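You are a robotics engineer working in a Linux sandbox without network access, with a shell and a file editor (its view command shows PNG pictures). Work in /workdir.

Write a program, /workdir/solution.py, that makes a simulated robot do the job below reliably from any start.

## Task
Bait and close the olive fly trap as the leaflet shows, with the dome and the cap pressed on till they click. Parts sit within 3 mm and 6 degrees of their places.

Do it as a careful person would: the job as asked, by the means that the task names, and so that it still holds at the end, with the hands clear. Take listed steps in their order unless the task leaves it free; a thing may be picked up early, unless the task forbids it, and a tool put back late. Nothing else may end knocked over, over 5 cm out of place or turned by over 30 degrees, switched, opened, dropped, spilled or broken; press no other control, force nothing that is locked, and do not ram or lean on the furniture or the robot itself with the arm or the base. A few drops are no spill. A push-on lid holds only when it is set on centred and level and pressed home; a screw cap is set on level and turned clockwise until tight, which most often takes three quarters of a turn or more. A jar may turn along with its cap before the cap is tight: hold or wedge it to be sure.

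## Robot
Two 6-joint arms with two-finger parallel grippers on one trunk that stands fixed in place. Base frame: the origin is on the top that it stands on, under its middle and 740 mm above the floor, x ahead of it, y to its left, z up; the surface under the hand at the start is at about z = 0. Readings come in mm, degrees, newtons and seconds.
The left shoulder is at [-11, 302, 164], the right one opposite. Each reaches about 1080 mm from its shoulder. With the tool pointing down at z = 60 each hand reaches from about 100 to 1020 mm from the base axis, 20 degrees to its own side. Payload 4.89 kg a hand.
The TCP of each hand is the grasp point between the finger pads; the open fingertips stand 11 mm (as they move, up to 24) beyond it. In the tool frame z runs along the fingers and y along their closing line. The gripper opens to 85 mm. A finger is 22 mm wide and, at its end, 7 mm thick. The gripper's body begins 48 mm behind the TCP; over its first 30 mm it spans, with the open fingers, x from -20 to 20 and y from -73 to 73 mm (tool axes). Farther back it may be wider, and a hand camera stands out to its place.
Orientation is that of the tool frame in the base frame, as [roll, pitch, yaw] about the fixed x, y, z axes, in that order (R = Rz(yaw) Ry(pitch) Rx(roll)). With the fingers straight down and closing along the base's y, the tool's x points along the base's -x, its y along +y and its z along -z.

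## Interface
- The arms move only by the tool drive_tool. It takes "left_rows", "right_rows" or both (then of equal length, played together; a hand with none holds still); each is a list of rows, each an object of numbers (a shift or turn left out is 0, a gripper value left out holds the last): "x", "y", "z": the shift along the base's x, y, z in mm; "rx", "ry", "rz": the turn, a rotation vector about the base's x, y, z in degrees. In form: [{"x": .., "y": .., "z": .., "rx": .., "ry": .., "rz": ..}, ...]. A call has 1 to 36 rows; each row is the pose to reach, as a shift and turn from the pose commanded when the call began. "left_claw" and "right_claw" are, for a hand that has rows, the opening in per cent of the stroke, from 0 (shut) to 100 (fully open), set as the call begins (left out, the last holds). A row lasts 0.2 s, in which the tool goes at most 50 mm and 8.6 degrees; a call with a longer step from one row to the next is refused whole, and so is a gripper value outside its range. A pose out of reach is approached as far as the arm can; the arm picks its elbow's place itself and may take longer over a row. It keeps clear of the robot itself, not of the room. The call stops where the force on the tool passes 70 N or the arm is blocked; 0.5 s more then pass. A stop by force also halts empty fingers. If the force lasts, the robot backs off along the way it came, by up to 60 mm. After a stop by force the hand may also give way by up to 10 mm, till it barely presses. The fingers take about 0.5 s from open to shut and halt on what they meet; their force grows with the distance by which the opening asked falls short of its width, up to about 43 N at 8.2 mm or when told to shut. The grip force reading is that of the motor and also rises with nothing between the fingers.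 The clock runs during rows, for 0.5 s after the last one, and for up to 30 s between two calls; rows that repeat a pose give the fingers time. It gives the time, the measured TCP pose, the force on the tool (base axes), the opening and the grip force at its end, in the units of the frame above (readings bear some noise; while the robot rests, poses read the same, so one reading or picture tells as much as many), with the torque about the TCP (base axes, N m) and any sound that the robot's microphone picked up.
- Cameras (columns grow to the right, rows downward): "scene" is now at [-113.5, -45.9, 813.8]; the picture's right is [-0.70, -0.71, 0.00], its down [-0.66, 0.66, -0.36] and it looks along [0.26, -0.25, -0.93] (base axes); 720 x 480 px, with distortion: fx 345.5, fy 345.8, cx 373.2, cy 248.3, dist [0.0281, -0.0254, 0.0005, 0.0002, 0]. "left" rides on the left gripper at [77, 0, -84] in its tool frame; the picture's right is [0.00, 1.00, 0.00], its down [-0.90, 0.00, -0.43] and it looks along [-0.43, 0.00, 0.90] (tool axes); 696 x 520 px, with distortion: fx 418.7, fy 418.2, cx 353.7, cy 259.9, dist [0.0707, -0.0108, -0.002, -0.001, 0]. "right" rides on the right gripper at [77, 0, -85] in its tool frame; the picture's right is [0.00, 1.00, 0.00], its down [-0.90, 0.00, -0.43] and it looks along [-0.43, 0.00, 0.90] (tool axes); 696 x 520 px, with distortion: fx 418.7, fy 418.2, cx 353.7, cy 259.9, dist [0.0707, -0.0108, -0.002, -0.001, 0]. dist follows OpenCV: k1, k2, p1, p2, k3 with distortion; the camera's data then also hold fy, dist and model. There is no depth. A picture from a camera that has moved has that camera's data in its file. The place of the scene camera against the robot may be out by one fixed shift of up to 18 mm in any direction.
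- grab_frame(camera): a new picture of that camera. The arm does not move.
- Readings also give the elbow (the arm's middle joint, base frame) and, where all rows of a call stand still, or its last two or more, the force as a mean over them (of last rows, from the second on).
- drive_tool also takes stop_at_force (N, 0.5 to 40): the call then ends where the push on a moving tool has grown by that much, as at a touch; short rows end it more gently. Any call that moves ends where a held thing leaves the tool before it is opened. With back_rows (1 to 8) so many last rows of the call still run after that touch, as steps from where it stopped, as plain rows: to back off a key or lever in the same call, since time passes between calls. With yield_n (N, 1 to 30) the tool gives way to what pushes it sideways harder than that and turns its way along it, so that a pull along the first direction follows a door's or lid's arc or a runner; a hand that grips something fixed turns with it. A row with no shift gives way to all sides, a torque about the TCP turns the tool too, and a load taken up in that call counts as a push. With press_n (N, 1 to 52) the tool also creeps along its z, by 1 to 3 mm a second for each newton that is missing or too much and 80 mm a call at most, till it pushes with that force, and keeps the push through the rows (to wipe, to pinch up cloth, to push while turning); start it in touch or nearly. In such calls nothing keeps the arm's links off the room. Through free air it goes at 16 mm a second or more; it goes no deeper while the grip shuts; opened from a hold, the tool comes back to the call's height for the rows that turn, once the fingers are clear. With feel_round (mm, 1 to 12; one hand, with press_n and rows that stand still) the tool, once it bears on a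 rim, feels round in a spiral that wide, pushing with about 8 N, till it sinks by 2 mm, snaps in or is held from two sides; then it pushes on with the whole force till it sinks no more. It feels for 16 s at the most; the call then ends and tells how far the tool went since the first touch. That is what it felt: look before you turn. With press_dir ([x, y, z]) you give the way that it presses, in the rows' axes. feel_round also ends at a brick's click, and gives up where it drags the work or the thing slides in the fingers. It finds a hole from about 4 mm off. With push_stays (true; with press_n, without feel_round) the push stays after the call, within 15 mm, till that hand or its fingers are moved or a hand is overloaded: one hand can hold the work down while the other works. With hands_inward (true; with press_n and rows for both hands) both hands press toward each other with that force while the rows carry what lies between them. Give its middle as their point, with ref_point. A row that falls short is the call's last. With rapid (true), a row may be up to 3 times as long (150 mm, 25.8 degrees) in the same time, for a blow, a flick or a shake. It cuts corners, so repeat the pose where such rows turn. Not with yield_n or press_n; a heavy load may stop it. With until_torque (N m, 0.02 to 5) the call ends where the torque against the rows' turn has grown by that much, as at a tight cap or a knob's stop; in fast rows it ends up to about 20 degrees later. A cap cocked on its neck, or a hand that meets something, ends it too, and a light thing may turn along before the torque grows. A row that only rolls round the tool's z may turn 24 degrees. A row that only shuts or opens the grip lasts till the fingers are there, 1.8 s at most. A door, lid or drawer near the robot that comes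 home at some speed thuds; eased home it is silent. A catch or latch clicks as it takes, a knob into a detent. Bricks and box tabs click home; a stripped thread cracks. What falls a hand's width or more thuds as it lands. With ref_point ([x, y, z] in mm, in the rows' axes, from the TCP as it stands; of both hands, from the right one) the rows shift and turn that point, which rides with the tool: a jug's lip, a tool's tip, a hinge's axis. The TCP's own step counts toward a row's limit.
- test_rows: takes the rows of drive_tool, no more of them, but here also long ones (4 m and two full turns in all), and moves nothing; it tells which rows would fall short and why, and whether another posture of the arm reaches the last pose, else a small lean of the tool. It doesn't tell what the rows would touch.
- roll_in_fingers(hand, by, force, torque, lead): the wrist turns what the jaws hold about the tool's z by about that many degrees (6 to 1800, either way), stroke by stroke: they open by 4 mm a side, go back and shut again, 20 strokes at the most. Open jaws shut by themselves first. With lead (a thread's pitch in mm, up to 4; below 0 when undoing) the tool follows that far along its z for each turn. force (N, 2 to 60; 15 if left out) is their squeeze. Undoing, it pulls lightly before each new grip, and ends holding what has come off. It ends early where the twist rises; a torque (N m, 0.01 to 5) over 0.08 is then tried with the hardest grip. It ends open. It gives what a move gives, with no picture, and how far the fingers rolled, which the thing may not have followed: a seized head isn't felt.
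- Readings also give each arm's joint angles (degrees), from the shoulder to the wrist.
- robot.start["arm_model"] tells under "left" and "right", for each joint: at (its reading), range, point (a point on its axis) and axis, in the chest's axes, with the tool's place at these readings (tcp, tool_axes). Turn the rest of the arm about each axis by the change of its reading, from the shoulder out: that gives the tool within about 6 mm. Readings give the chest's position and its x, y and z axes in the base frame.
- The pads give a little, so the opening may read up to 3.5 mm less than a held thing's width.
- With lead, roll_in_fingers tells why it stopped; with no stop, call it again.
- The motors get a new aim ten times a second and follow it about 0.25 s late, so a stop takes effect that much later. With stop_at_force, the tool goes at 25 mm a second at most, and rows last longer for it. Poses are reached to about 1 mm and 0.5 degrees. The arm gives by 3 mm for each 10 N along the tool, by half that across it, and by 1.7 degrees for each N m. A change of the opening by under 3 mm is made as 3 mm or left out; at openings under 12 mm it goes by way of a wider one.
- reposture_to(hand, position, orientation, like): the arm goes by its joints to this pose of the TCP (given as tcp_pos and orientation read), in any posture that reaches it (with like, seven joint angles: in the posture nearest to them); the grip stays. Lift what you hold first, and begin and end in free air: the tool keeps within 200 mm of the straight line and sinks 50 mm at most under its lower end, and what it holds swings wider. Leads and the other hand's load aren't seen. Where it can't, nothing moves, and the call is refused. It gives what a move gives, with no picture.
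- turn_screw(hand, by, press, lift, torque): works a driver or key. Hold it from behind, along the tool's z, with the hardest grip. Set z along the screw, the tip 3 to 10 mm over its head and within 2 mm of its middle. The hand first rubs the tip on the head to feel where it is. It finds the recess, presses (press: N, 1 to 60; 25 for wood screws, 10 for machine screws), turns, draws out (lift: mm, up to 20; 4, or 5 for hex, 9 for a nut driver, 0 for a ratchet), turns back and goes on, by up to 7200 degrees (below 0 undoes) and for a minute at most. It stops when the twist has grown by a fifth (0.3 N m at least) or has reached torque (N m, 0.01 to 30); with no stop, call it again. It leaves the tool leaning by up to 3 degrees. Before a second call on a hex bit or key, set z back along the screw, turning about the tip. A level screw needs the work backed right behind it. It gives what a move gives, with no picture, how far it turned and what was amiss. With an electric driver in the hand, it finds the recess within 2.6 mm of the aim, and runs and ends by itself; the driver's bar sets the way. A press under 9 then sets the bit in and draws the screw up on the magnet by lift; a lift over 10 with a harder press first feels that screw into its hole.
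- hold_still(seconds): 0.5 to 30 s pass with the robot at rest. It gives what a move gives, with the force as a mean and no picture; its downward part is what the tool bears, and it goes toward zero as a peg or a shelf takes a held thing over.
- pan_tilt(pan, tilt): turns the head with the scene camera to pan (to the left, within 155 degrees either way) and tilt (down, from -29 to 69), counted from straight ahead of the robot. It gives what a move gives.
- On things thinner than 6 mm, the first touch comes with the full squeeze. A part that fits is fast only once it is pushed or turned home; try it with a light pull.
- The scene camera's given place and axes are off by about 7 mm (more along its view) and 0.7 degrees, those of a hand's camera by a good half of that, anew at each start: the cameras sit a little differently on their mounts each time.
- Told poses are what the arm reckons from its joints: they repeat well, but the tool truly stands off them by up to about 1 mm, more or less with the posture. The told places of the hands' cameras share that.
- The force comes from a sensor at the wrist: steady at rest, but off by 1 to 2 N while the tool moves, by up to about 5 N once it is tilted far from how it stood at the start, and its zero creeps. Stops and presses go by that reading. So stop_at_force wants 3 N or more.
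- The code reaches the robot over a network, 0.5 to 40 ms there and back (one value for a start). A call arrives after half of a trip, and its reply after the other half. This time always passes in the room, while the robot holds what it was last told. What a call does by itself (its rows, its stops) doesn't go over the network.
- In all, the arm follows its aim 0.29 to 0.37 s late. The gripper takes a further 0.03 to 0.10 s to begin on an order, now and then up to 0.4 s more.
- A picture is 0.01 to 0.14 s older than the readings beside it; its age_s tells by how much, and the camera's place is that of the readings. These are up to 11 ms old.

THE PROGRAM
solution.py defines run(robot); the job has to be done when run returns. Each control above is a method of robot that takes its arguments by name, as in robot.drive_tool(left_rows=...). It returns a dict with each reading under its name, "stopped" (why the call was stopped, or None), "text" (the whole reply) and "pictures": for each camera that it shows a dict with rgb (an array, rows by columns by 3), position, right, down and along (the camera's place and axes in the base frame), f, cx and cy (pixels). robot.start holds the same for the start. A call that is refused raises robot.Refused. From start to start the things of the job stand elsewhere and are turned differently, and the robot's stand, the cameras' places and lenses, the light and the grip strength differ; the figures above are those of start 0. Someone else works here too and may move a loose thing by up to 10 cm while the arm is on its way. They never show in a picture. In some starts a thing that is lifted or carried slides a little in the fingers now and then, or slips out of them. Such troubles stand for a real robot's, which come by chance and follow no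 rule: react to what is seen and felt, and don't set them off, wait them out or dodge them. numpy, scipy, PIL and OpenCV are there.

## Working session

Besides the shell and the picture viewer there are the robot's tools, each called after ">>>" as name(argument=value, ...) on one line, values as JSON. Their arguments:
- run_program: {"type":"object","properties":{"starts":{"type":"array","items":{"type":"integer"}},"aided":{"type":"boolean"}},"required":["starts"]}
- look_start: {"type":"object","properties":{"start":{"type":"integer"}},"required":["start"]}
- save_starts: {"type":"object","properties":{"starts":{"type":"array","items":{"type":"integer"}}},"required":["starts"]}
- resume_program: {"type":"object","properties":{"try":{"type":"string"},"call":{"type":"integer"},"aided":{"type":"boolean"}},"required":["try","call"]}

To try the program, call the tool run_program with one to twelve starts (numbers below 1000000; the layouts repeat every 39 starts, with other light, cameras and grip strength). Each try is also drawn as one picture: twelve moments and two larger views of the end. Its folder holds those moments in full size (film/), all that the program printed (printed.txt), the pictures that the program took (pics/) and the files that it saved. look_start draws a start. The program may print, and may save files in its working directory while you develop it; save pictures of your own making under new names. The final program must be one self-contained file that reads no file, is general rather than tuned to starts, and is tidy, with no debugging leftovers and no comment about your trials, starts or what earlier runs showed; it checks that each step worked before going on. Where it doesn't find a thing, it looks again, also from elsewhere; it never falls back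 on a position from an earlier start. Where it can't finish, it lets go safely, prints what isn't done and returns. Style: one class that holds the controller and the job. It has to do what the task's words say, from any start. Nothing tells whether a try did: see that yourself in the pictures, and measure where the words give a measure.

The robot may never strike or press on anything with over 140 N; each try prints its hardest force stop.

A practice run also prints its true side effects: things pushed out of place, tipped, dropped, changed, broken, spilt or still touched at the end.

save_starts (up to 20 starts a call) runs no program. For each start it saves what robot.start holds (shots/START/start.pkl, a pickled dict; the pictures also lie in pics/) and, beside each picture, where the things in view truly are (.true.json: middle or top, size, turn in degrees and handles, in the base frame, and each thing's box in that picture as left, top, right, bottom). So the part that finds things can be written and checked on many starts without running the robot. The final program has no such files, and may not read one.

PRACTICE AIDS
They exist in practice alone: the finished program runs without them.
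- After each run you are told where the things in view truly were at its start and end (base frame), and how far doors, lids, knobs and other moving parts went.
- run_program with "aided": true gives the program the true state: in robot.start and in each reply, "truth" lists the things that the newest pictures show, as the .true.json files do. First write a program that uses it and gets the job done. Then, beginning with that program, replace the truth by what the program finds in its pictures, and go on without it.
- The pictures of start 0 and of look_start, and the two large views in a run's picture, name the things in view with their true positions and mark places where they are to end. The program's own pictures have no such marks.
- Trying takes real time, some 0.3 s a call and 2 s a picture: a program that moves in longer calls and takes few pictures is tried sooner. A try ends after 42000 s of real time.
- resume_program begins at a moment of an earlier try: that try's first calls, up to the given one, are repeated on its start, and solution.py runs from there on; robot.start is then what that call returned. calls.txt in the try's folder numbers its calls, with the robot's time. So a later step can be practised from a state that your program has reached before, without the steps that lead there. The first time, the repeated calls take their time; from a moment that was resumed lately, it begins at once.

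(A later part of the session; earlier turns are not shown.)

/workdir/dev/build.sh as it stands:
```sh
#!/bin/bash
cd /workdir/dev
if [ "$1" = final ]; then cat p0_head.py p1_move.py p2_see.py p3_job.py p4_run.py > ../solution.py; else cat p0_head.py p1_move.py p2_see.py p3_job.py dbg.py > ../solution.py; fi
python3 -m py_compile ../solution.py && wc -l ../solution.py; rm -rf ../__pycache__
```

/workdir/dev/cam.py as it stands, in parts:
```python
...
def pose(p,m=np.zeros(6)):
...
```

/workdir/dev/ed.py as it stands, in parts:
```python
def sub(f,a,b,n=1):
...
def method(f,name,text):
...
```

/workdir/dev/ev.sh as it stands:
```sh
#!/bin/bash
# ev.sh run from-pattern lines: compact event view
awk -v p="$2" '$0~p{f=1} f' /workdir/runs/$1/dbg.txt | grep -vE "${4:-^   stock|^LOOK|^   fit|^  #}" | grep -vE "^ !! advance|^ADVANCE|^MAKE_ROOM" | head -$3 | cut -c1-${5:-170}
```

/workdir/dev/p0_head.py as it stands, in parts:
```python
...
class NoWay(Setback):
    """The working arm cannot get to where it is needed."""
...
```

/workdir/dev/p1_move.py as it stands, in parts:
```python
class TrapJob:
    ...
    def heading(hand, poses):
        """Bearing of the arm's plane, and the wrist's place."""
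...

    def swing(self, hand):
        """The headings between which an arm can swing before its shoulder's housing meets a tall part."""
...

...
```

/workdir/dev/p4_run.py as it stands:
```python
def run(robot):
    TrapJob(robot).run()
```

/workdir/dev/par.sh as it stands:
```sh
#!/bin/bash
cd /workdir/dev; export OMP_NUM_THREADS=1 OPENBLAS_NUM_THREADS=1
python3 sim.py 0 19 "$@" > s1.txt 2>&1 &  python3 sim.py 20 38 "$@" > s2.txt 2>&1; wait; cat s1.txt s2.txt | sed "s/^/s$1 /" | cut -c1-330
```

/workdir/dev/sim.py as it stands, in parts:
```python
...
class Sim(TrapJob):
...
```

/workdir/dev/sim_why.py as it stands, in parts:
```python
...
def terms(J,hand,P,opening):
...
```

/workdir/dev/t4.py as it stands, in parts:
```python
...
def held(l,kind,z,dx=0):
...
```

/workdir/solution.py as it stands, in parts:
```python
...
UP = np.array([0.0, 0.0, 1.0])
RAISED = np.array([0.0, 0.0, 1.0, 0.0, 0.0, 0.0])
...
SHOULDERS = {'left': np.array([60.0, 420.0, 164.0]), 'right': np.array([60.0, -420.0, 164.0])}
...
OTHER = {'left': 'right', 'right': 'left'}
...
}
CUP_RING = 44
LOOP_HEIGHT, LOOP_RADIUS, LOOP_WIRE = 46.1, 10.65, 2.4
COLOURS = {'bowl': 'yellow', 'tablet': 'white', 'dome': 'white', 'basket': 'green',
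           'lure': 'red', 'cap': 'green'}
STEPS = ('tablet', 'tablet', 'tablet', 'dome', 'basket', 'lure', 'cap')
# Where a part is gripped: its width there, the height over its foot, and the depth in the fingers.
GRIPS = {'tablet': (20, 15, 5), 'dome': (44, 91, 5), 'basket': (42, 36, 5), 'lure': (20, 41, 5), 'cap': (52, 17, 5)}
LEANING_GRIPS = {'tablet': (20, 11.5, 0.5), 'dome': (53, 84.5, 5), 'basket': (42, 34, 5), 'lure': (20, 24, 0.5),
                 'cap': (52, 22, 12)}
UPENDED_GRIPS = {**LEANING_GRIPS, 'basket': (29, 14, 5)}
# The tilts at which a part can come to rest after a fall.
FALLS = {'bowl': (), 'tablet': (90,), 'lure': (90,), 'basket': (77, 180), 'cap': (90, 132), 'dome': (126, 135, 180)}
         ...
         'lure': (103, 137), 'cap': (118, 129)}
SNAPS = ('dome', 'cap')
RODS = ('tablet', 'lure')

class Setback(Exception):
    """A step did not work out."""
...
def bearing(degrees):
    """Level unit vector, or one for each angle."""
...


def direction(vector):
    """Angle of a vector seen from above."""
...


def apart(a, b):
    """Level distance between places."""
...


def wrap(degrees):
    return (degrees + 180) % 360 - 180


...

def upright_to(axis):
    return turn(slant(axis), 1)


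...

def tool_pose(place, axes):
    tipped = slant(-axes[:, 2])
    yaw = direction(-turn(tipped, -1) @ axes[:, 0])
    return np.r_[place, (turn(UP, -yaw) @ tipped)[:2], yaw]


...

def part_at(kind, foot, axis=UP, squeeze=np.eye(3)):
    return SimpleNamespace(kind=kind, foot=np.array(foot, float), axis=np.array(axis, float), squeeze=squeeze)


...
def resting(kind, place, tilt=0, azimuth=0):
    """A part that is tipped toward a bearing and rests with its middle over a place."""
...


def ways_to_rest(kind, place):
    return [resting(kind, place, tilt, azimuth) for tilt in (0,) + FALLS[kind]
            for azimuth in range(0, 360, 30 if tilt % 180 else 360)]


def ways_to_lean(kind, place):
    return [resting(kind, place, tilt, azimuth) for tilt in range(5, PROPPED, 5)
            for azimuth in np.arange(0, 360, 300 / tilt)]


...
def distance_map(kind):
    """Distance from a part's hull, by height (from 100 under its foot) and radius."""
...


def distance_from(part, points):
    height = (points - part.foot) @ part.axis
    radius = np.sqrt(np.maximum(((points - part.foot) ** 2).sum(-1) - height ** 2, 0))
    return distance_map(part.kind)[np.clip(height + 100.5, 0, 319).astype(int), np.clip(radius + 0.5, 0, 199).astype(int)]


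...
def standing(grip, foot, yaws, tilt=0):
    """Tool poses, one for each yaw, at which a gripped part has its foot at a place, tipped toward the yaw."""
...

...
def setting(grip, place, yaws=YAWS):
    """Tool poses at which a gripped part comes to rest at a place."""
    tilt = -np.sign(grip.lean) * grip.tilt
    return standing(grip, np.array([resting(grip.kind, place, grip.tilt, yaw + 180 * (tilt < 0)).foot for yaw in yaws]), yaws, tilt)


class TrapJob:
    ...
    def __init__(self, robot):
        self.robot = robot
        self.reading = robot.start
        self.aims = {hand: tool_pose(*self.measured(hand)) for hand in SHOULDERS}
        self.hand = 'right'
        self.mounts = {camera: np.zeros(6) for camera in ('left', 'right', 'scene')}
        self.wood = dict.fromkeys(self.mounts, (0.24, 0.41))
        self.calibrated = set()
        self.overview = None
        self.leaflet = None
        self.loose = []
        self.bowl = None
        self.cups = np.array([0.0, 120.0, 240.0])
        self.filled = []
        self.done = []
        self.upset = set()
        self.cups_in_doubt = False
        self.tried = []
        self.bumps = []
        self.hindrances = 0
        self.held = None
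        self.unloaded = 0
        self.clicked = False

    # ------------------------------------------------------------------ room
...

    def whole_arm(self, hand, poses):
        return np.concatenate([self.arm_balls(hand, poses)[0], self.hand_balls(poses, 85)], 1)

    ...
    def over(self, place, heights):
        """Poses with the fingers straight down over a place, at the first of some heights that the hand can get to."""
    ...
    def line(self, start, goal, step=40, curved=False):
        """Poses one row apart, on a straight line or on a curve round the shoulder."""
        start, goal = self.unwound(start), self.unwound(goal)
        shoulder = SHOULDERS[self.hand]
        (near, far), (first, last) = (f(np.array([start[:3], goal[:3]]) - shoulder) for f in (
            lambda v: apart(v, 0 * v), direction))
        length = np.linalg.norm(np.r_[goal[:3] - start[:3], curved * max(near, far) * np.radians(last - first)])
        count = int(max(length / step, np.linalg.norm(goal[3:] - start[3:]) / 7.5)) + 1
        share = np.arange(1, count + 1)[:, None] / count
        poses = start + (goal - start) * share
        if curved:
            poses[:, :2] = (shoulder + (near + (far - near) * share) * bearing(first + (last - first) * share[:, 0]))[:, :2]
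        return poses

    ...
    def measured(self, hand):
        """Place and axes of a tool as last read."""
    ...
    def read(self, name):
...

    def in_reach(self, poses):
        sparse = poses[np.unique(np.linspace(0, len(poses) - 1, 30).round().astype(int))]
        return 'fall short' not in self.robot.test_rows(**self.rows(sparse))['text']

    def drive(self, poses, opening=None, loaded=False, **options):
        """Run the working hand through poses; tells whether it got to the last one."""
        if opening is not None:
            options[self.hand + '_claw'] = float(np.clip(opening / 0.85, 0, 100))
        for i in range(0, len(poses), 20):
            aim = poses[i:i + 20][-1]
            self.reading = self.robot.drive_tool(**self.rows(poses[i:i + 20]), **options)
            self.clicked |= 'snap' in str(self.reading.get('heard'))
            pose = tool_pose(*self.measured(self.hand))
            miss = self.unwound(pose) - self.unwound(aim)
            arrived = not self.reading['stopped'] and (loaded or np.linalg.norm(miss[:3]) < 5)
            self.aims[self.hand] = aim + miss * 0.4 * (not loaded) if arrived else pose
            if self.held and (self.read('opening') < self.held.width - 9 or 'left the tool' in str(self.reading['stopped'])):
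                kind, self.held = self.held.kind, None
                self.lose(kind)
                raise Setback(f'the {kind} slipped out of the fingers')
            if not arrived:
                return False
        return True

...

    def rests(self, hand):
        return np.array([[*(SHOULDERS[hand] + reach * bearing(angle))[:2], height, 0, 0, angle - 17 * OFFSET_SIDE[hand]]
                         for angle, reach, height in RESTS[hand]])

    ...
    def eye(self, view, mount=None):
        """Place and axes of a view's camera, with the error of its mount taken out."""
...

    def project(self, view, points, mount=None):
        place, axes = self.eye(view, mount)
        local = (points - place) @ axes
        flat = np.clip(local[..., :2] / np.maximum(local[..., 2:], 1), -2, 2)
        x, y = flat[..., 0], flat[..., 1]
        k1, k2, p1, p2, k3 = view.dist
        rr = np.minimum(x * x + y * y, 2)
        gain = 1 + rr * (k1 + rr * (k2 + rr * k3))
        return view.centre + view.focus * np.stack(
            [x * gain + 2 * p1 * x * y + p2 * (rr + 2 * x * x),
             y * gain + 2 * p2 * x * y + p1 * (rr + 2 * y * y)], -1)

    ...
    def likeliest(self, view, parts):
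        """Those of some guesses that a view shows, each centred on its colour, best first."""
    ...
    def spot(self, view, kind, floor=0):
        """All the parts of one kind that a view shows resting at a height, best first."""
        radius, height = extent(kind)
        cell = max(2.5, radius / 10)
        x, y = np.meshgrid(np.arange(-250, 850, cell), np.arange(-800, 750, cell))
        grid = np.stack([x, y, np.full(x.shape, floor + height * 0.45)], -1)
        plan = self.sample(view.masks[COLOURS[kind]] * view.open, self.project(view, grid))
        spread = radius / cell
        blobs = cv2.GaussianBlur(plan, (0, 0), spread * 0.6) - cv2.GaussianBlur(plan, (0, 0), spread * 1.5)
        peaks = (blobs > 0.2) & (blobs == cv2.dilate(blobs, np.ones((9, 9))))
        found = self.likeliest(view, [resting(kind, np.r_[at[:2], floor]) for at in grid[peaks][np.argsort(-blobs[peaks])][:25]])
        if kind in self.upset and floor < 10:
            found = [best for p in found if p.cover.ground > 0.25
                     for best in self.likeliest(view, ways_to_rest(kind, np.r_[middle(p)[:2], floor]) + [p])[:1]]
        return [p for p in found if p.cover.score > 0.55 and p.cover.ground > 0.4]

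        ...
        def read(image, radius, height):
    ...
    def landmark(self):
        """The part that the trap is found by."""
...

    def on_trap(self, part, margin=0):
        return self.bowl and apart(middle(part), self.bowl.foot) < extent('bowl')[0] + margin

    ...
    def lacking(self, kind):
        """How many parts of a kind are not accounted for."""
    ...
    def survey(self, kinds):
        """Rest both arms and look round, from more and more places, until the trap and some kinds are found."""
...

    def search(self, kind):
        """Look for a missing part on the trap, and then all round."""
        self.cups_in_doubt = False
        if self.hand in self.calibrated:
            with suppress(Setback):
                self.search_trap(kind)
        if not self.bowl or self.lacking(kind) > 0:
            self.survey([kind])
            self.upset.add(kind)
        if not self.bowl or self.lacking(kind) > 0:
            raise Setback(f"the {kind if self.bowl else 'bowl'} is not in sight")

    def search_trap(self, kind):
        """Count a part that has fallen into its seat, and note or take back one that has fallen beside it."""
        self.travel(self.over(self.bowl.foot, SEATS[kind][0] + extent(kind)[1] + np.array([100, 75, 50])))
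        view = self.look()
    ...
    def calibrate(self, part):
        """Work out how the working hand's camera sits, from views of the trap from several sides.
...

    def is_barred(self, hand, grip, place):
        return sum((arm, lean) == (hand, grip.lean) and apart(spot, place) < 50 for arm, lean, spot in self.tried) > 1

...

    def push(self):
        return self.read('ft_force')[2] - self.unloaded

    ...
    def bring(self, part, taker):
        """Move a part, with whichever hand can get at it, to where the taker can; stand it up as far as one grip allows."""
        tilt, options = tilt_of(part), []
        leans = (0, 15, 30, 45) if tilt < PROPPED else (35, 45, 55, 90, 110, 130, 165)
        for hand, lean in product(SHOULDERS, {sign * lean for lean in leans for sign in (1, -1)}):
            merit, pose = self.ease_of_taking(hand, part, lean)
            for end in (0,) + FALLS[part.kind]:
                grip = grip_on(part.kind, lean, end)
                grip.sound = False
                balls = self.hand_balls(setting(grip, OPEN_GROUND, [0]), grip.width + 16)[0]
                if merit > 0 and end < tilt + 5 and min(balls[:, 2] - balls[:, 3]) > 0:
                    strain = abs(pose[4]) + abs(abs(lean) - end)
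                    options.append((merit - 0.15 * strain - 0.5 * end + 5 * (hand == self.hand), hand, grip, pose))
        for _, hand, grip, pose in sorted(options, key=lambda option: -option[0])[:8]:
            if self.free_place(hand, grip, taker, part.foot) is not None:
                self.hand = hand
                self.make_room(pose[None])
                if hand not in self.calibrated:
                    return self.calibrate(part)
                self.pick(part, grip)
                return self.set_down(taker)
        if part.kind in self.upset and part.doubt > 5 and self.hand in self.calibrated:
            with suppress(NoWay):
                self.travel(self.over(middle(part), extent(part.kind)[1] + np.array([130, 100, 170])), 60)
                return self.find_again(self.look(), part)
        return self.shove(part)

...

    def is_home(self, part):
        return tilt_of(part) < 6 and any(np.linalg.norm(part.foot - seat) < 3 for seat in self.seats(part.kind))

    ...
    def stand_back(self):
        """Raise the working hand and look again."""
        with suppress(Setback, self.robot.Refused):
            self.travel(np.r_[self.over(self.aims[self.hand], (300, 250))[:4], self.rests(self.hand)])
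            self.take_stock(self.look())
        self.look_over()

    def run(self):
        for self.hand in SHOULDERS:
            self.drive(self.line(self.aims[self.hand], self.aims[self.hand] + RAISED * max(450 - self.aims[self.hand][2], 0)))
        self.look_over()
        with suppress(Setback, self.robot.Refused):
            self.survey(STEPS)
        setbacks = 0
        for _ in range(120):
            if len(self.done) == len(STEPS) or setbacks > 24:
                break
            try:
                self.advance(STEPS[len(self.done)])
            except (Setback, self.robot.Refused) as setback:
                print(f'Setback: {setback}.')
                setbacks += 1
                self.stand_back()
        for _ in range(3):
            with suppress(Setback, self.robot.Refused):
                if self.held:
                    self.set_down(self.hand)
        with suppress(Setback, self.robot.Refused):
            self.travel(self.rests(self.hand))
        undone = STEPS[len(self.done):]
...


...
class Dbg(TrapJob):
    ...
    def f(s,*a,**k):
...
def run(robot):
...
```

>>> resume_program(try="037_start376", call=411, aided=true)

```text
start 376: the program ran to its end; ended at 626 s after 87 calls; force stops 0; side effects: none; picture: runs/039_start376/film.png
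truly, at the start (base frame, mm): fly trap bowl middle [265.0, -306.0, 22.0], turned 14.0 degrees; bait tablet middle [37.0, -114.0, 11.0], turned -155.0 degrees; bait tablet middle [155.0, -23.0, 11.0], turned 101.0 degrees; bait tablet middle [80.0, -224.0, 11.0], turned 124.0 degrees; lure basket middle [196.0, -107.0, 19.0], turned 146.0 degrees; scent lure middle [69.0, -90.0, 22.0], turned -33.0 degrees; clear trap dome middle [391.0, -142.0, 48.0], turned 128.0 degrees; hanger cap middle [535.0, -260.0, 29.0], turned 159.0 degrees; leaflet middle [504.0, 35.0, 133.0], turned -45.0 degrees
truly, at the end (base frame, mm): fly trap bowl middle [266.0, -308.0, 22.0], turned 15.0 degrees; bait tablet middle [224.0, -295.0, 15.0], turned 42.0 degrees; bait tablet middle [297.0, -276.0, 15.0], turned 100.0 degrees; bait tablet middle [277.0, -350.0, 15.0], turned 63.0 degrees; lure basket middle [266.0, -307.0, 118.0], turned 162.0 degrees; clear trap dome middle [266.0, -308.0, 82.0], turned 156.0 degrees; hanger cap middle [266.0, -308.0, 147.0], turned 74.0 degrees
Setback: there is no clear way for the arm.
Setback: the cap does not rest as it seemed to.
Setback: there is no clear way for the arm.
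The trap is baited and closed.
calls 87 pics 18 real 160 fmax 18
```

```bash
cd /workdir; dev/ev.sh 038_start370 . 110 '^   stock|^   fit|^  #|^LOOK|^FIT_HELD|^LOWER' 110
```

```text
SEARCH right tablet #4
SEARCH_TRAP right tablet #4
CLEAR_BOWL right  #7
 !! clear_bowl there is no clear way for the arm
 !! search_trap there is no clear way for the arm
SURVEY right  #7
 !! search the tablet is not in sight
STAND_BACK right #43
PICK right tablet tablet #50
SEAT right #62
   held True tablet [-0.7 -1.3 34.8] [0.  0.5] mid [ 271.4 -208.4   79.3]
   held True tablet [-0.7 -0.8 34.4] [0.  1.4] mid [ 271.5 -205.7   31.6]
   -> lower 0.9732977876575006 push 2.9
BRING right tablet left #82
PICK right tablet tablet #82
  VETO right hand would fall short: row 3, 4, 5, 6 (row 3: the arm would meet the robot's body; short by 13.0 
  VETO right hand would fall short: row 3, 4, 5, 6 (row 3: the arm would meet the robot's body; short by 13.0 
  VETO right hand would fall short: row 3, 4, 5, 6 (row 3: the arm would meet the robot's body; short by 13.0 
  VETO right hand would fall short: row 3, 4, 5, 6 (row 3: the arm would meet the robot's body; short by 13.0 
  VETO right hand would fall short: row 3, 4, 5, 6 (row 3: the arm would meet the robot's body; short by 13.0 
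  VETO right hand would fall short: row 3, 4, 5, 6 (row 3: the arm would meet the robot's body; short by 13.0 
 !! pick there is no clear way for the arm
 !! bring there is no clear way for the arm
STAND_BACK right #92
BRING right tablet left #99
PICK right tablet tablet #99
 !! pick there is no clear way for the arm
 !! bring there is no clear way for the arm
STAND_BACK right #99
BRING right tablet left #106
CALIBRATE left tablet #109
   mount [-2.22, 3.85, 6.03, -0.58, 0.05, 0.01] scene [ 12. -16.   0.] leaflet namespace(foot=array([427.,  -7
BRING left tablet left #125
PICK left tablet tablet #125
SET_DOWN left left #135
   held True tablet [ 3.3 -0.3 35. ] [-0.  15.4] mid [ 369.9 -299.4   71.2]
   -> lower 0.4934130784064905 push 5.3
PICK left tablet tablet #148
SEAT left #158
   held True tablet [-1.9 -0.3 35.1] [-0. -1.] mid [ 197.6 -201.    79.5]
   held True tablet [-2.5 -0.1 35.3] [-0. -2.] mid [ 196.6 -201.3   30.9]
   -> lower 1.957308765384461 push 5.5
BRING left tablet left #178
 !! bring the tablet is no longer there
STAND_BACK left #181
SEARCH left tablet #186
SEARCH_TRAP left tablet #186
CLEAR_BOWL left  #189
   -> lower 3.6753196509840933 push 5.1
SET_DOWN left left #206
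   held True tablet [-3.5 -0.3 31. ] [0.  9.4] mid [ 371.8 -300.5   73.6]
   -> lower 1.636238386068289 push 4.3
PICK left tablet tablet #218
 !! pick the tablet does not rest as it seemed to
STAND_BACK left #221
BRING left tablet left #228
PICK right tablet tablet #232
 !! pick there is no clear way for the arm
 !! bring there is no clear way for the arm
STAND_BACK right #248
BRING right tablet left #268
PICK right tablet tablet #272
 !! pick there is no clear way for the arm
 !! bring there is no clear way for the arm
STAND_BACK right #288
BRING right tablet left #308
PICK left tablet tablet #308
SET_DOWN left left #319
 !! set_down the tablet slipped out of the fingers
 !! bring the tablet slipped out of the fingers
STAND_BACK left #322
SEARCH left tablet #327
SEARCH_TRAP left tablet #327
CLEAR_BOWL left  #330
PICK left tablet tablet #332
SEAT left #342
   held True tablet [-2.1 -0.1 34.5] [-0.   0.5] mid [ 227.9 -268.8   80.3]
   held True tablet [-2.3 -0.5 34.3] [0.  0.8] mid [ 228.4 -269.9   30.9]
   -> lower 0.33328977543752103 push 5.4
BRING left dome left #363
PICK right dome dome #366
SET_DOWN right left #376
   held True dome [  0.2  -0.6 108.2] [0. 0.] mid [ 400.4 -330.6  107.2]
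   -> lower -0.013458564864805567 push 2.6
BRING right basket left #389
PICK right basket basket #389
SET_DOWN right left #399
   held True basket [ 0.1 -0.2 53.5] [-0.1  0.5] mid [160.5 -60.2  79.1]
   -> lower -0.2138868905703859 push 4.6
PICK left dome dome #416
SEAT left #426
   held True dome [  0.3   0.6 108.6] [0.4 0.1] mid [ 101.5 -217.6  111.3]
   -> lower 1.09306375752152 push 5.1
PRESS left #440
   -> press True push 31.4
PICK left basket basket #455
SEAT left #465
   held True basket [ 1.4 -0.1 53.2] [-0.1  0.7] mid [ 230.3 -226.5  163.6]
   -> lower 0.35184700678391323 push 7.0
PICK left lure lure #488
SEAT left #498
   held True lure [ 0.1  0.1 60.3] [0.1 0.2] mid [ 231.2 -226.6  173.8]
   -> lower 0.7075447425407617 push 4.1
PICK left cap cap #523
SEAT left #533
   held True cap [-0.6 -0.1 33.2] [ 0.  -1.6] mid [ 231.4 -227.3  163.3]
   -> lower 0.9601048781782424 push 4.7
PRESS left #546
   -> press True push 20.8
```

```bash
cd /workdir/dev; cat > e29.py <<'EOF'
from ed import *
method(3,'search','''    def search(self, kind):
        """Look for a missing part on the trap, and then all round; the hands take turns at that."""
        self.cups_in_doubt = False
        if self.calibrated:
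            with suppress(Setback):
                if self.hand not in self.calibrated:
                    self.calibrate(self.landmark())
                self.search_trap(kind)
        if not self.bowl or self.lacking(kind) > 0:
            self.survey([kind])
            self.upset.add(kind)
        if not self.bowl or self.lacking(kind) > 0:
            self.hand = OTHER[self.hand]
            raise Setback(f"the {kind if self.bowl else 'bowl'} is not in sight")
''')
sub(3,"suppress(Setback, self.robot.Refused)","suppress(*self.troubles)",None)
sub(3,"except (Setback, self.robot.Refused) as setback:","except self.troubles as setback:")
sub(1,"""        self.robot = robot
""","""        self.robot = robot
        # A refused call, or a picture that a fit cannot work with, is a setback too.
        self.troubles = (Setback, robot.Refused, ValueError, cv2.error)
""")
EOF
python3 e29.py; sed -i 's/SimpleNamespace(start=l\[.state.\])/SimpleNamespace(start=l["state"],Refused=Setback)/' off.py; grep -n "TrapJob(" plan_test.py; ./build.sh final; python3 -m pyflakes ../solution.py 2>&1 | head; awk 'length>120{print FILENAME": "FNR": "length}' p[0-4]_*.py; for n in $(grep -oP '^(def |    def )\K\w+|^[A-Z_]+(?= =|,)' ../solution.py); do c=$(grep -cw "$n" ../solution.py); [ $c -lt 2 ] && echo unused $n; done
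```

```text
7:    J=TrapJob(SimpleNamespace(start=st))
1563 ../solution.py
python3.13: No module named pyflakes
p0_head.py: 195: 122
p0_head.py: 237: 132
p1_move.py: 175: 124
p1_move.py: 229: 125
p2_see.py: 127: 129
p3_job.py: 544: 124
p3_job.py: 679: 126
unused __init__
```

```bash
cd /workdir/dev; sed -i 's/SimpleNamespace(start=st)/SimpleNamespace(start=st,Refused=Setback)/' plan_test.py; cat > e30.py <<'EOF'
from ed import *
def doc(part,head,text,indent=4):
    sub(part,head+'\n',head+'\n'+' '*indent+'"""'+text+'"""\n')
sub(0,"""    return distance_map(part.kind)[np.clip(height + 100.5, 0, 319).astype(int), np.clip(radius + 0.5, 0, 199).astype(int)]
""","""    row, column = np.clip(height + 100.5, 0, 319).astype(int), np.clip(radius + 0.5, 0, 199).astype(int)
    return distance_map(part.kind)[row, column]
""")
sub(0,"""    return standing(grip, np.array([resting(grip.kind, place, grip.tilt, yaw + 180 * (tilt < 0)).foot for yaw in yaws]), yaws, tilt)
""","""    feet = [resting(grip.kind, place, grip.tilt, yaw + 180 * (tilt < 0)).foot for yaw in yaws]
    return standing(grip, np.array(feet), yaws, tilt)
""")
sub(0,"""GRIPS = {'tablet': (20, 15, 5), 'dome': (44, 91, 5), 'basket': (42, 36, 5), 'lure': (20, 41, 5), 'cap': (52, 17, 5)}
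LEANING_GRIPS = {'tablet': (20, 11.5, 0.5), 'dome': (53, 84.5, 5), 'basket': (42, 34, 5), 'lure': (20, 24, 0.5),
                 'cap': (52, 22, 12)}
""","""GRIPS = {'tablet': (20, 15, 5), 'dome': (44, 91, 5), 'basket': (42, 36, 5),
         'lure': (20, 41, 5), 'cap': (52, 17, 5)}
LEANING_GRIPS = {'tablet': (20, 11.5, 0.5), 'dome': (53, 84.5, 5), 'basket': (42, 34, 5),
                 'lure': (20, 24, 0.5), 'cap': (52, 22, 12)}
""")
sub(0,"CUP_RING = 44\n","# Radius at which the bowl's three cups stand, and the shape of the cap's hanging loop.\nCUP_RING = 44\n")
sub(0,"STEPS = (","# The leaflet's order.\nSTEPS = (")
sub(0,"SNAPS = ('dome', 'cap')\n","# The parts that are pressed on till they click, and those that are alike at both ends.\nSNAPS = ('dome', 'cap')\n")
doc(0,"def wrap(degrees):","The same angle between -180 and 180.")
doc(0,"def upright_to(axis):","Rotation matrix that takes the vertical to an axis.")
doc(0,"def tool_pose(place, axes):","The pose of a tool with a place and axes.")
doc(0,"def part_at(kind, foot, axis=UP, squeeze=np.eye(3)):","A part at a pose; the squeeze is how the fingers deform it.")
doc(0,"def ways_to_rest(kind, place):","The poses in which a part can stand or lie at a place.")
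doc(0,"def ways_to_lean(kind, place):","The poses in which a part can be propped up at a place.")
doc(0,"def distance_from(part, points):","Distance of points from a part's hull.")
sub(1,"""        self.aims = {hand: tool_pose(*self.measured(hand)) for hand in SHOULDERS}
        self.hand = 'right'
""","""        # Each tool's commanded pose, the working hand, its grip, and what it has felt and heard.
        self.aims = {hand: tool_pose(*self.measured(hand)) for hand in SHOULDERS}
        self.hand = 'right'
        self.held = None
        self.unloaded = 0
        self.clicked = False
        # Each camera's mount error, and the wood's hue as that camera sees it.
""")
sub(1,"""        self.leaflet = None
        self.loose = []
""","""        # Where things are: the cups' bearings, which of them are filled, and which kinds may have fallen over.
        self.leaflet = None
        self.loose = []
""")
sub(1,"""        self.tried = []
        self.bumps = []
        self.hindrances = 0
        self.held = None
        self.unloaded = 0
        self.clicked = False
""","""        # What has gone wrong since the last part was seated.
        self.tried = []
        self.bumps = []
        self.hindrances = 0
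""")
sub(1,"""            poses[:, :2] = (shoulder + (near + (far - near) * share) * bearing(first + (last - first) * share[:, 0]))[:, :2]
""","""            arc = (near + (far - near) * share) * bearing(first + (last - first) * share[:, 0])
            poses[:, :2] = (shoulder + arc)[:, :2]
""")
sub(1,"""        (near, far), (first, last) = (f(np.array([start[:3], goal[:3]]) - shoulder) for f in (
            lambda v: apart(v, 0 * v), direction))
""","""        ends = np.array([start[:3], goal[:3]])
        (near, far), (first, last) = apart(ends, shoulder), direction(ends - shoulder)
""")
sub(1,"""            if self.held and (self.read('opening') < self.held.width - 9 or 'left the tool' in str(self.reading['stopped'])):
""","""            fell = 'left the tool' in str(self.reading['stopped'])
            if self.held and (fell or self.read('opening') < self.held.width - 9):
""")
doc(1,"    def whole_arm(self, hand, poses):","Balls that cover an arm and its open hand at each pose.",8)
doc(1,"    def in_reach(self, poses):","Whether the robot itself expects to get through some poses.",8)
doc(1,"    def rests(self, hand):","The poses at which a hand may wait.",8)
sub(2,"""        found = self.likeliest(view, [resting(kind, np.r_[at[:2], floor]) for at in grid[peaks][np.argsort(-blobs[peaks])][:25]])
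""","""        places = grid[peaks][np.argsort(-blobs[peaks])][:25]
        found = self.likeliest(view, [resting(kind, np.r_[place[:2], floor]) for place in places])
""")
doc(2,"    def project(self, view, points, mount=None):","The pixels at which a view shows some points.",8)
sub(3,"""        \"\"\"Move a part, with whichever hand can get at it, to where the taker can; stand it up as far as one grip allows.\"\"\"
""","""        \"\"\"Move a part, with whichever hand can get at it, to where the taker can.

        A fallen part is stood up as far as one grip allows; one that no hand can grip is slid instead.
        \"\"\"
""")
sub(3,"""            self.drive(self.line(self.aims[self.hand], self.aims[self.hand] + RAISED * max(450 - self.aims[self.hand][2], 0)))
""","""            aim = self.aims[self.hand]
            self.drive(self.line(aim, aim + RAISED * max(450 - aim[2], 0)))
""")
doc(3,"    def on_trap(self, part, margin=0):","Whether a part's middle lies over the bowl, or within a margin of it.",8)
doc(3,"    def is_barred(self, hand, grip, place):","Whether a hand has had two setbacks with a grip near a place.",8)
doc(3,"    def push(self):","How hard the tool presses down.",8)
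doc(3,"    def is_home(self, part):","Whether a part sits in its seat as closely as the job asks.",8)
doc(3,"    def run(self):","Do the steps in the leaflet's order, getting over setbacks, and end with the hands clear.",8)
EOF
python3 e30.py; ./build.sh final; awk 'length>120{print FILENAME": "FNR": "length}' p[0-4]_*.py; sed -n '/^class TrapJob/,/# -----/p' ../solution.py; for s in 0 3; do ./par.sh $s; done | grep -v " OK .*\[\]$"; ./par.sh 5 1 | grep -v " OK .*\[\]$"
```

```text
1596 ../solution.py
class TrapJob:
    """Finds the parts, plans the arms' ways and builds the trap, with one hand at work at a time."""

    def __init__(self, robot):
        self.robot = robot
        # A refused call, or a picture that a fit cannot work with, is a setback too.
        self.troubles = (Setback, robot.Refused, ValueError, cv2.error)
        self.reading = robot.start
        # Each tool's commanded pose, the working hand, its grip, and what it has felt and heard.
        self.aims = {hand: tool_pose(*self.measured(hand)) for hand in SHOULDERS}
        self.hand = 'right'
        self.held = None
        self.unloaded = 0
        self.clicked = False
        # Each camera's mount error, and the wood's hue as that camera sees it.
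        self.mounts = {camera: np.zeros(6) for camera in ('left', 'right', 'scene')}
        self.wood = dict.fromkeys(self.mounts, (0.24, 0.41))
        self.calibrated = set()
        self.overview = None
        # Where things are: the cups' bearings, which of them are filled, and which kinds may have fallen over.
        self.leaflet = None
        self.loose = []
        self.bowl = None
        self.cups = np.array([0.0, 120.0, 240.0])
        self.filled = []
        self.done = []
        self.upset = set()
        self.cups_in_doubt = False
        # What has gone wrong since the last part was seated.
        self.tried = []
        self.bumps = []
        self.hindrances = 0

    # ------------------------------------------------------------------ room
s5 8 OK  [tablet 90 [117.  70.]] Rt Rt Rt55>0 Rt Rd Lb Ll Lc15>0 Lc rows 911 m1  5s ['there is no clear way for the arm.']
s5 11 BAD [dome 135 [ 252. -388.]] Rt Rt Lt Rd90>0 rows 456 m4  60s ['there is no clear way for the arm.', 'Traceback (most recent call last):', '  File "sol", line 1580, in run', '  File "sol", line 1552, in advance', '  File "sol", line 1415, in set_down', '  File "sol", line 535, in travel', 'plan_test.NoWay: there is no clea
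s5 16 OK  [tablet 90 [ 185. -128.]] Rt Rt SHOVEbowl Rt-45>0 Lt Lb0>0 Rd Rb Rl Rc rows 1040 m4  3s ['no hand reaches the place of the tablet.']
```

```bash
cd /workdir/dev; cat sim_why.py | head -30; python3 - <<'EOF'
import sys,time
from sim import *
J=Sim(11,5,1)
import types
def w(name):
    f=getattr(Sim,name)
    def g(s,*a,**k):
        t=time.time()
        try: r=f(s,*a,**k)
        except Setback as e: print(name,s.hand,'!!',e,round(time.time()-t,1),s.aims[s.hand],s.tried[-1:]); 
        else:
            print(name,s.hand,round(time.time()-t,1),r if name=='free_place' else ''); return r
        if len(s.tried)>8: sys.exit()
        raise NoWay('x')
    setattr(Sim,name,g)
for n in ('set_down','pick','free_place'): w(n)
J.run(); print(J.bowl.foot)
EOF
```

```text
from sim import *
def terms(J,hand,P,opening):
    arm,reach=J.arm_balls(hand,P); tool=J.hand_balls(P,opening,J.held); idle=J.whole_arm(OTHER[hand],J.aims[OTHER[hand]][None])
    d=dict(gap=J.from_things(tool,J.loose+J.trap()),reach=reach,self=J.between(tool,arm[:,:8]),armth=J.from_things(arm[:,2:],J.loose+J.trap()),fixT=J.from_robot(tool),fixA=J.between(arm[:,8:],FIXED_BALLS),idle=J.between(np.concatenate([tool,arm],1),idle))
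    return ' '.join(f'{k}={v.min():.0f}' for k,v in d.items() if v.min()<19)
class W(Sim):
    n=0
    def travel(s,goals,opening=None,depth=0):
        try: return super().travel(goals,opening,depth)
        except NoWay:
            s.n+=1
            if s.n<=2:
                h=s.hand; a=s.aims[h]; o=opening or s.read('opening')
                print(' NOWAY in',[sys._getframe(k).f_code.co_name for k in (1,2,3)],s.ev,h,'from',a,'idle',s.aims[OTHER[h]],'goals',len(goals),'swing',s.swing(h),'bowl',s.bowl.foot[:2],'start:',terms(s,h,a[None],o),file=sys.stderr)
                for g in goals[:2]:
                    hi=lambda p:np.r_[p[:2],max(p[2],260),p[3:]]
                    print('   goal',g,terms(s,h,g[None],o),'| line',terms(s,h,s.line(hi(a),hi(g),15),o),'| curve',terms(s,h,s.line(hi(a),hi(g),15,True),o),'| route',any(len(w) for w in s.routes(g,o,True)),file=sys.stderr)
            raise
for a in sys.argv[1:]:
    v=[int(x) for x in a.split(':')]+[0,0]; print('==',a,file=sys.stderr); J=W(*v[:3])
    with contextlib.redirect_stdout(io.StringIO()): J.run()
pick right 0.1 
pick right 0.1 
pick left 0.1 
free_place left 0.3 [ 190. -270.    0.]
pick right 0.1 
free_place right 0.2 [ 280. -330.    0.]
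set_down right !! there is no clear way for the arm 7.8 [ 284. -452.   48.   -0.  -45.  117.] [('right', 90, array([ 280., -330.,    0.]))]
Setback: x.
free_place right 0.2 [ 340. -330.    0.]
set_down right !! there is no clear way for the arm 7.4 [ 284. -452.   48.   -0.  -45.  117.] [('right', 90, array([ 340., -330.,    0.]))]
Setback: x.
free_place right 0.2 [ 220. -300.    0.]
set_down right !! there is no clear way for the arm 6.9 [ 284. -452.   48.   -0.  -45.  117.] [('right', 90, array([ 220., -300.,    0.]))]
Setback: x.
free_place right 0.2 [130. 180.   0.]
set_down right !! there is no clear way for the arm 2.5 [ 284. -452.   48.   -0.  -45.  117.] [('right', 90, array([130., 180.,   0.]))]
Setback: x.
free_place right 0.2 [ 460. -180.    0.]
set_down right !! there is no clear way for the arm 8.9 [ 284. -452.   48.   -0.  -45.  117.] [('right', 90, array([ 460., -180.,    0.]))]
```

```bash
cd /workdir/dev; cat > t15.py <<'EOF'
import sys
sys.argv=sys.argv[:1]
from sim_why import *
class X(Sim):
    def set_down(s,t):
        a=s.aims[s.hand]
        for h in (0,20,40,80,120,160,240): print(h,terms(s,s.hand,(a+RAISED*h)[None],53))
        print(s.swing(s.hand),s.heading(s.hand,a)[0],s.bowl.foot,[(p.kind,p.foot) for p in s.loose]); sys.exit()
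X(11,5,1).run()
EOF
python3 t15.py; timeout 30 python3 sim_why.py 11:5:1 2>&1 | cut -c1-300 | head
```

```text
0 reach=7
20 reach=7 self=16
40 reach=7 self=2
80 reach=7 self=-27
120 reach=7 self=-34
160 reach=7 self=-12
240 reach=7
(-168, 168) -53.81156770514635 [ 295. -149.    0.] [('basket', array([ 100., -174.,    0.])), ('lure', array([ 451., -291.,    0.])), ('cap', array([ 609., -292.,    0.]))]
== 11:5:1
 NOWAY in ['set_down', 'bring', 'fetch'] ['[dome 135 [ 252. -388.]]', 'Rt', 'Rt', 'Lt', 'Rd90>0'] right from [ 284. -452.   48.   -0.  -45.  117.] idle [364. 116. 620.   0.   0. -28.] goals 10 swing (-168, 168) bowl [ 295. -149.] start: reach=7
   goal [ 291. -319.  145.   -0.   90.   45.]  | line reach=13 self=-1 | curve reach=17 self=4 | route False
   goal [ 294. -322.  145.   -0.   90.   30.]  | line reach=9 self=1 | curve reach=16 self=5 | route False
 NOWAY in ['stand_back', 'run', '<module>'] ['[dome 135 [ 252. -388.]]', 'Rt', 'Rt', 'Lt', 'Rd90>0'] right from [ 284. -452.   48.   -0.  -45.  117.] idle [364. 116. 620.   0.   0. -28.] goals 21 swing (-168, 168) bowl [ 295. -149.] start: reach=7
   goal [ 284. -452.  300.    0.    0.  105.] reach=6 | line reach=6 self=16 | curve reach=6 self=16 | route False
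   goal [ 284. -452.  300.    0.    0.   90.] reach=6 | line reach=6 self=15 | curve reach=6 self=15 | route False
```

```bash
cd /workdir/dev; ./build.sh final; cp ../solution.py final_b.py
```

```text
1596 ../solution.py
```

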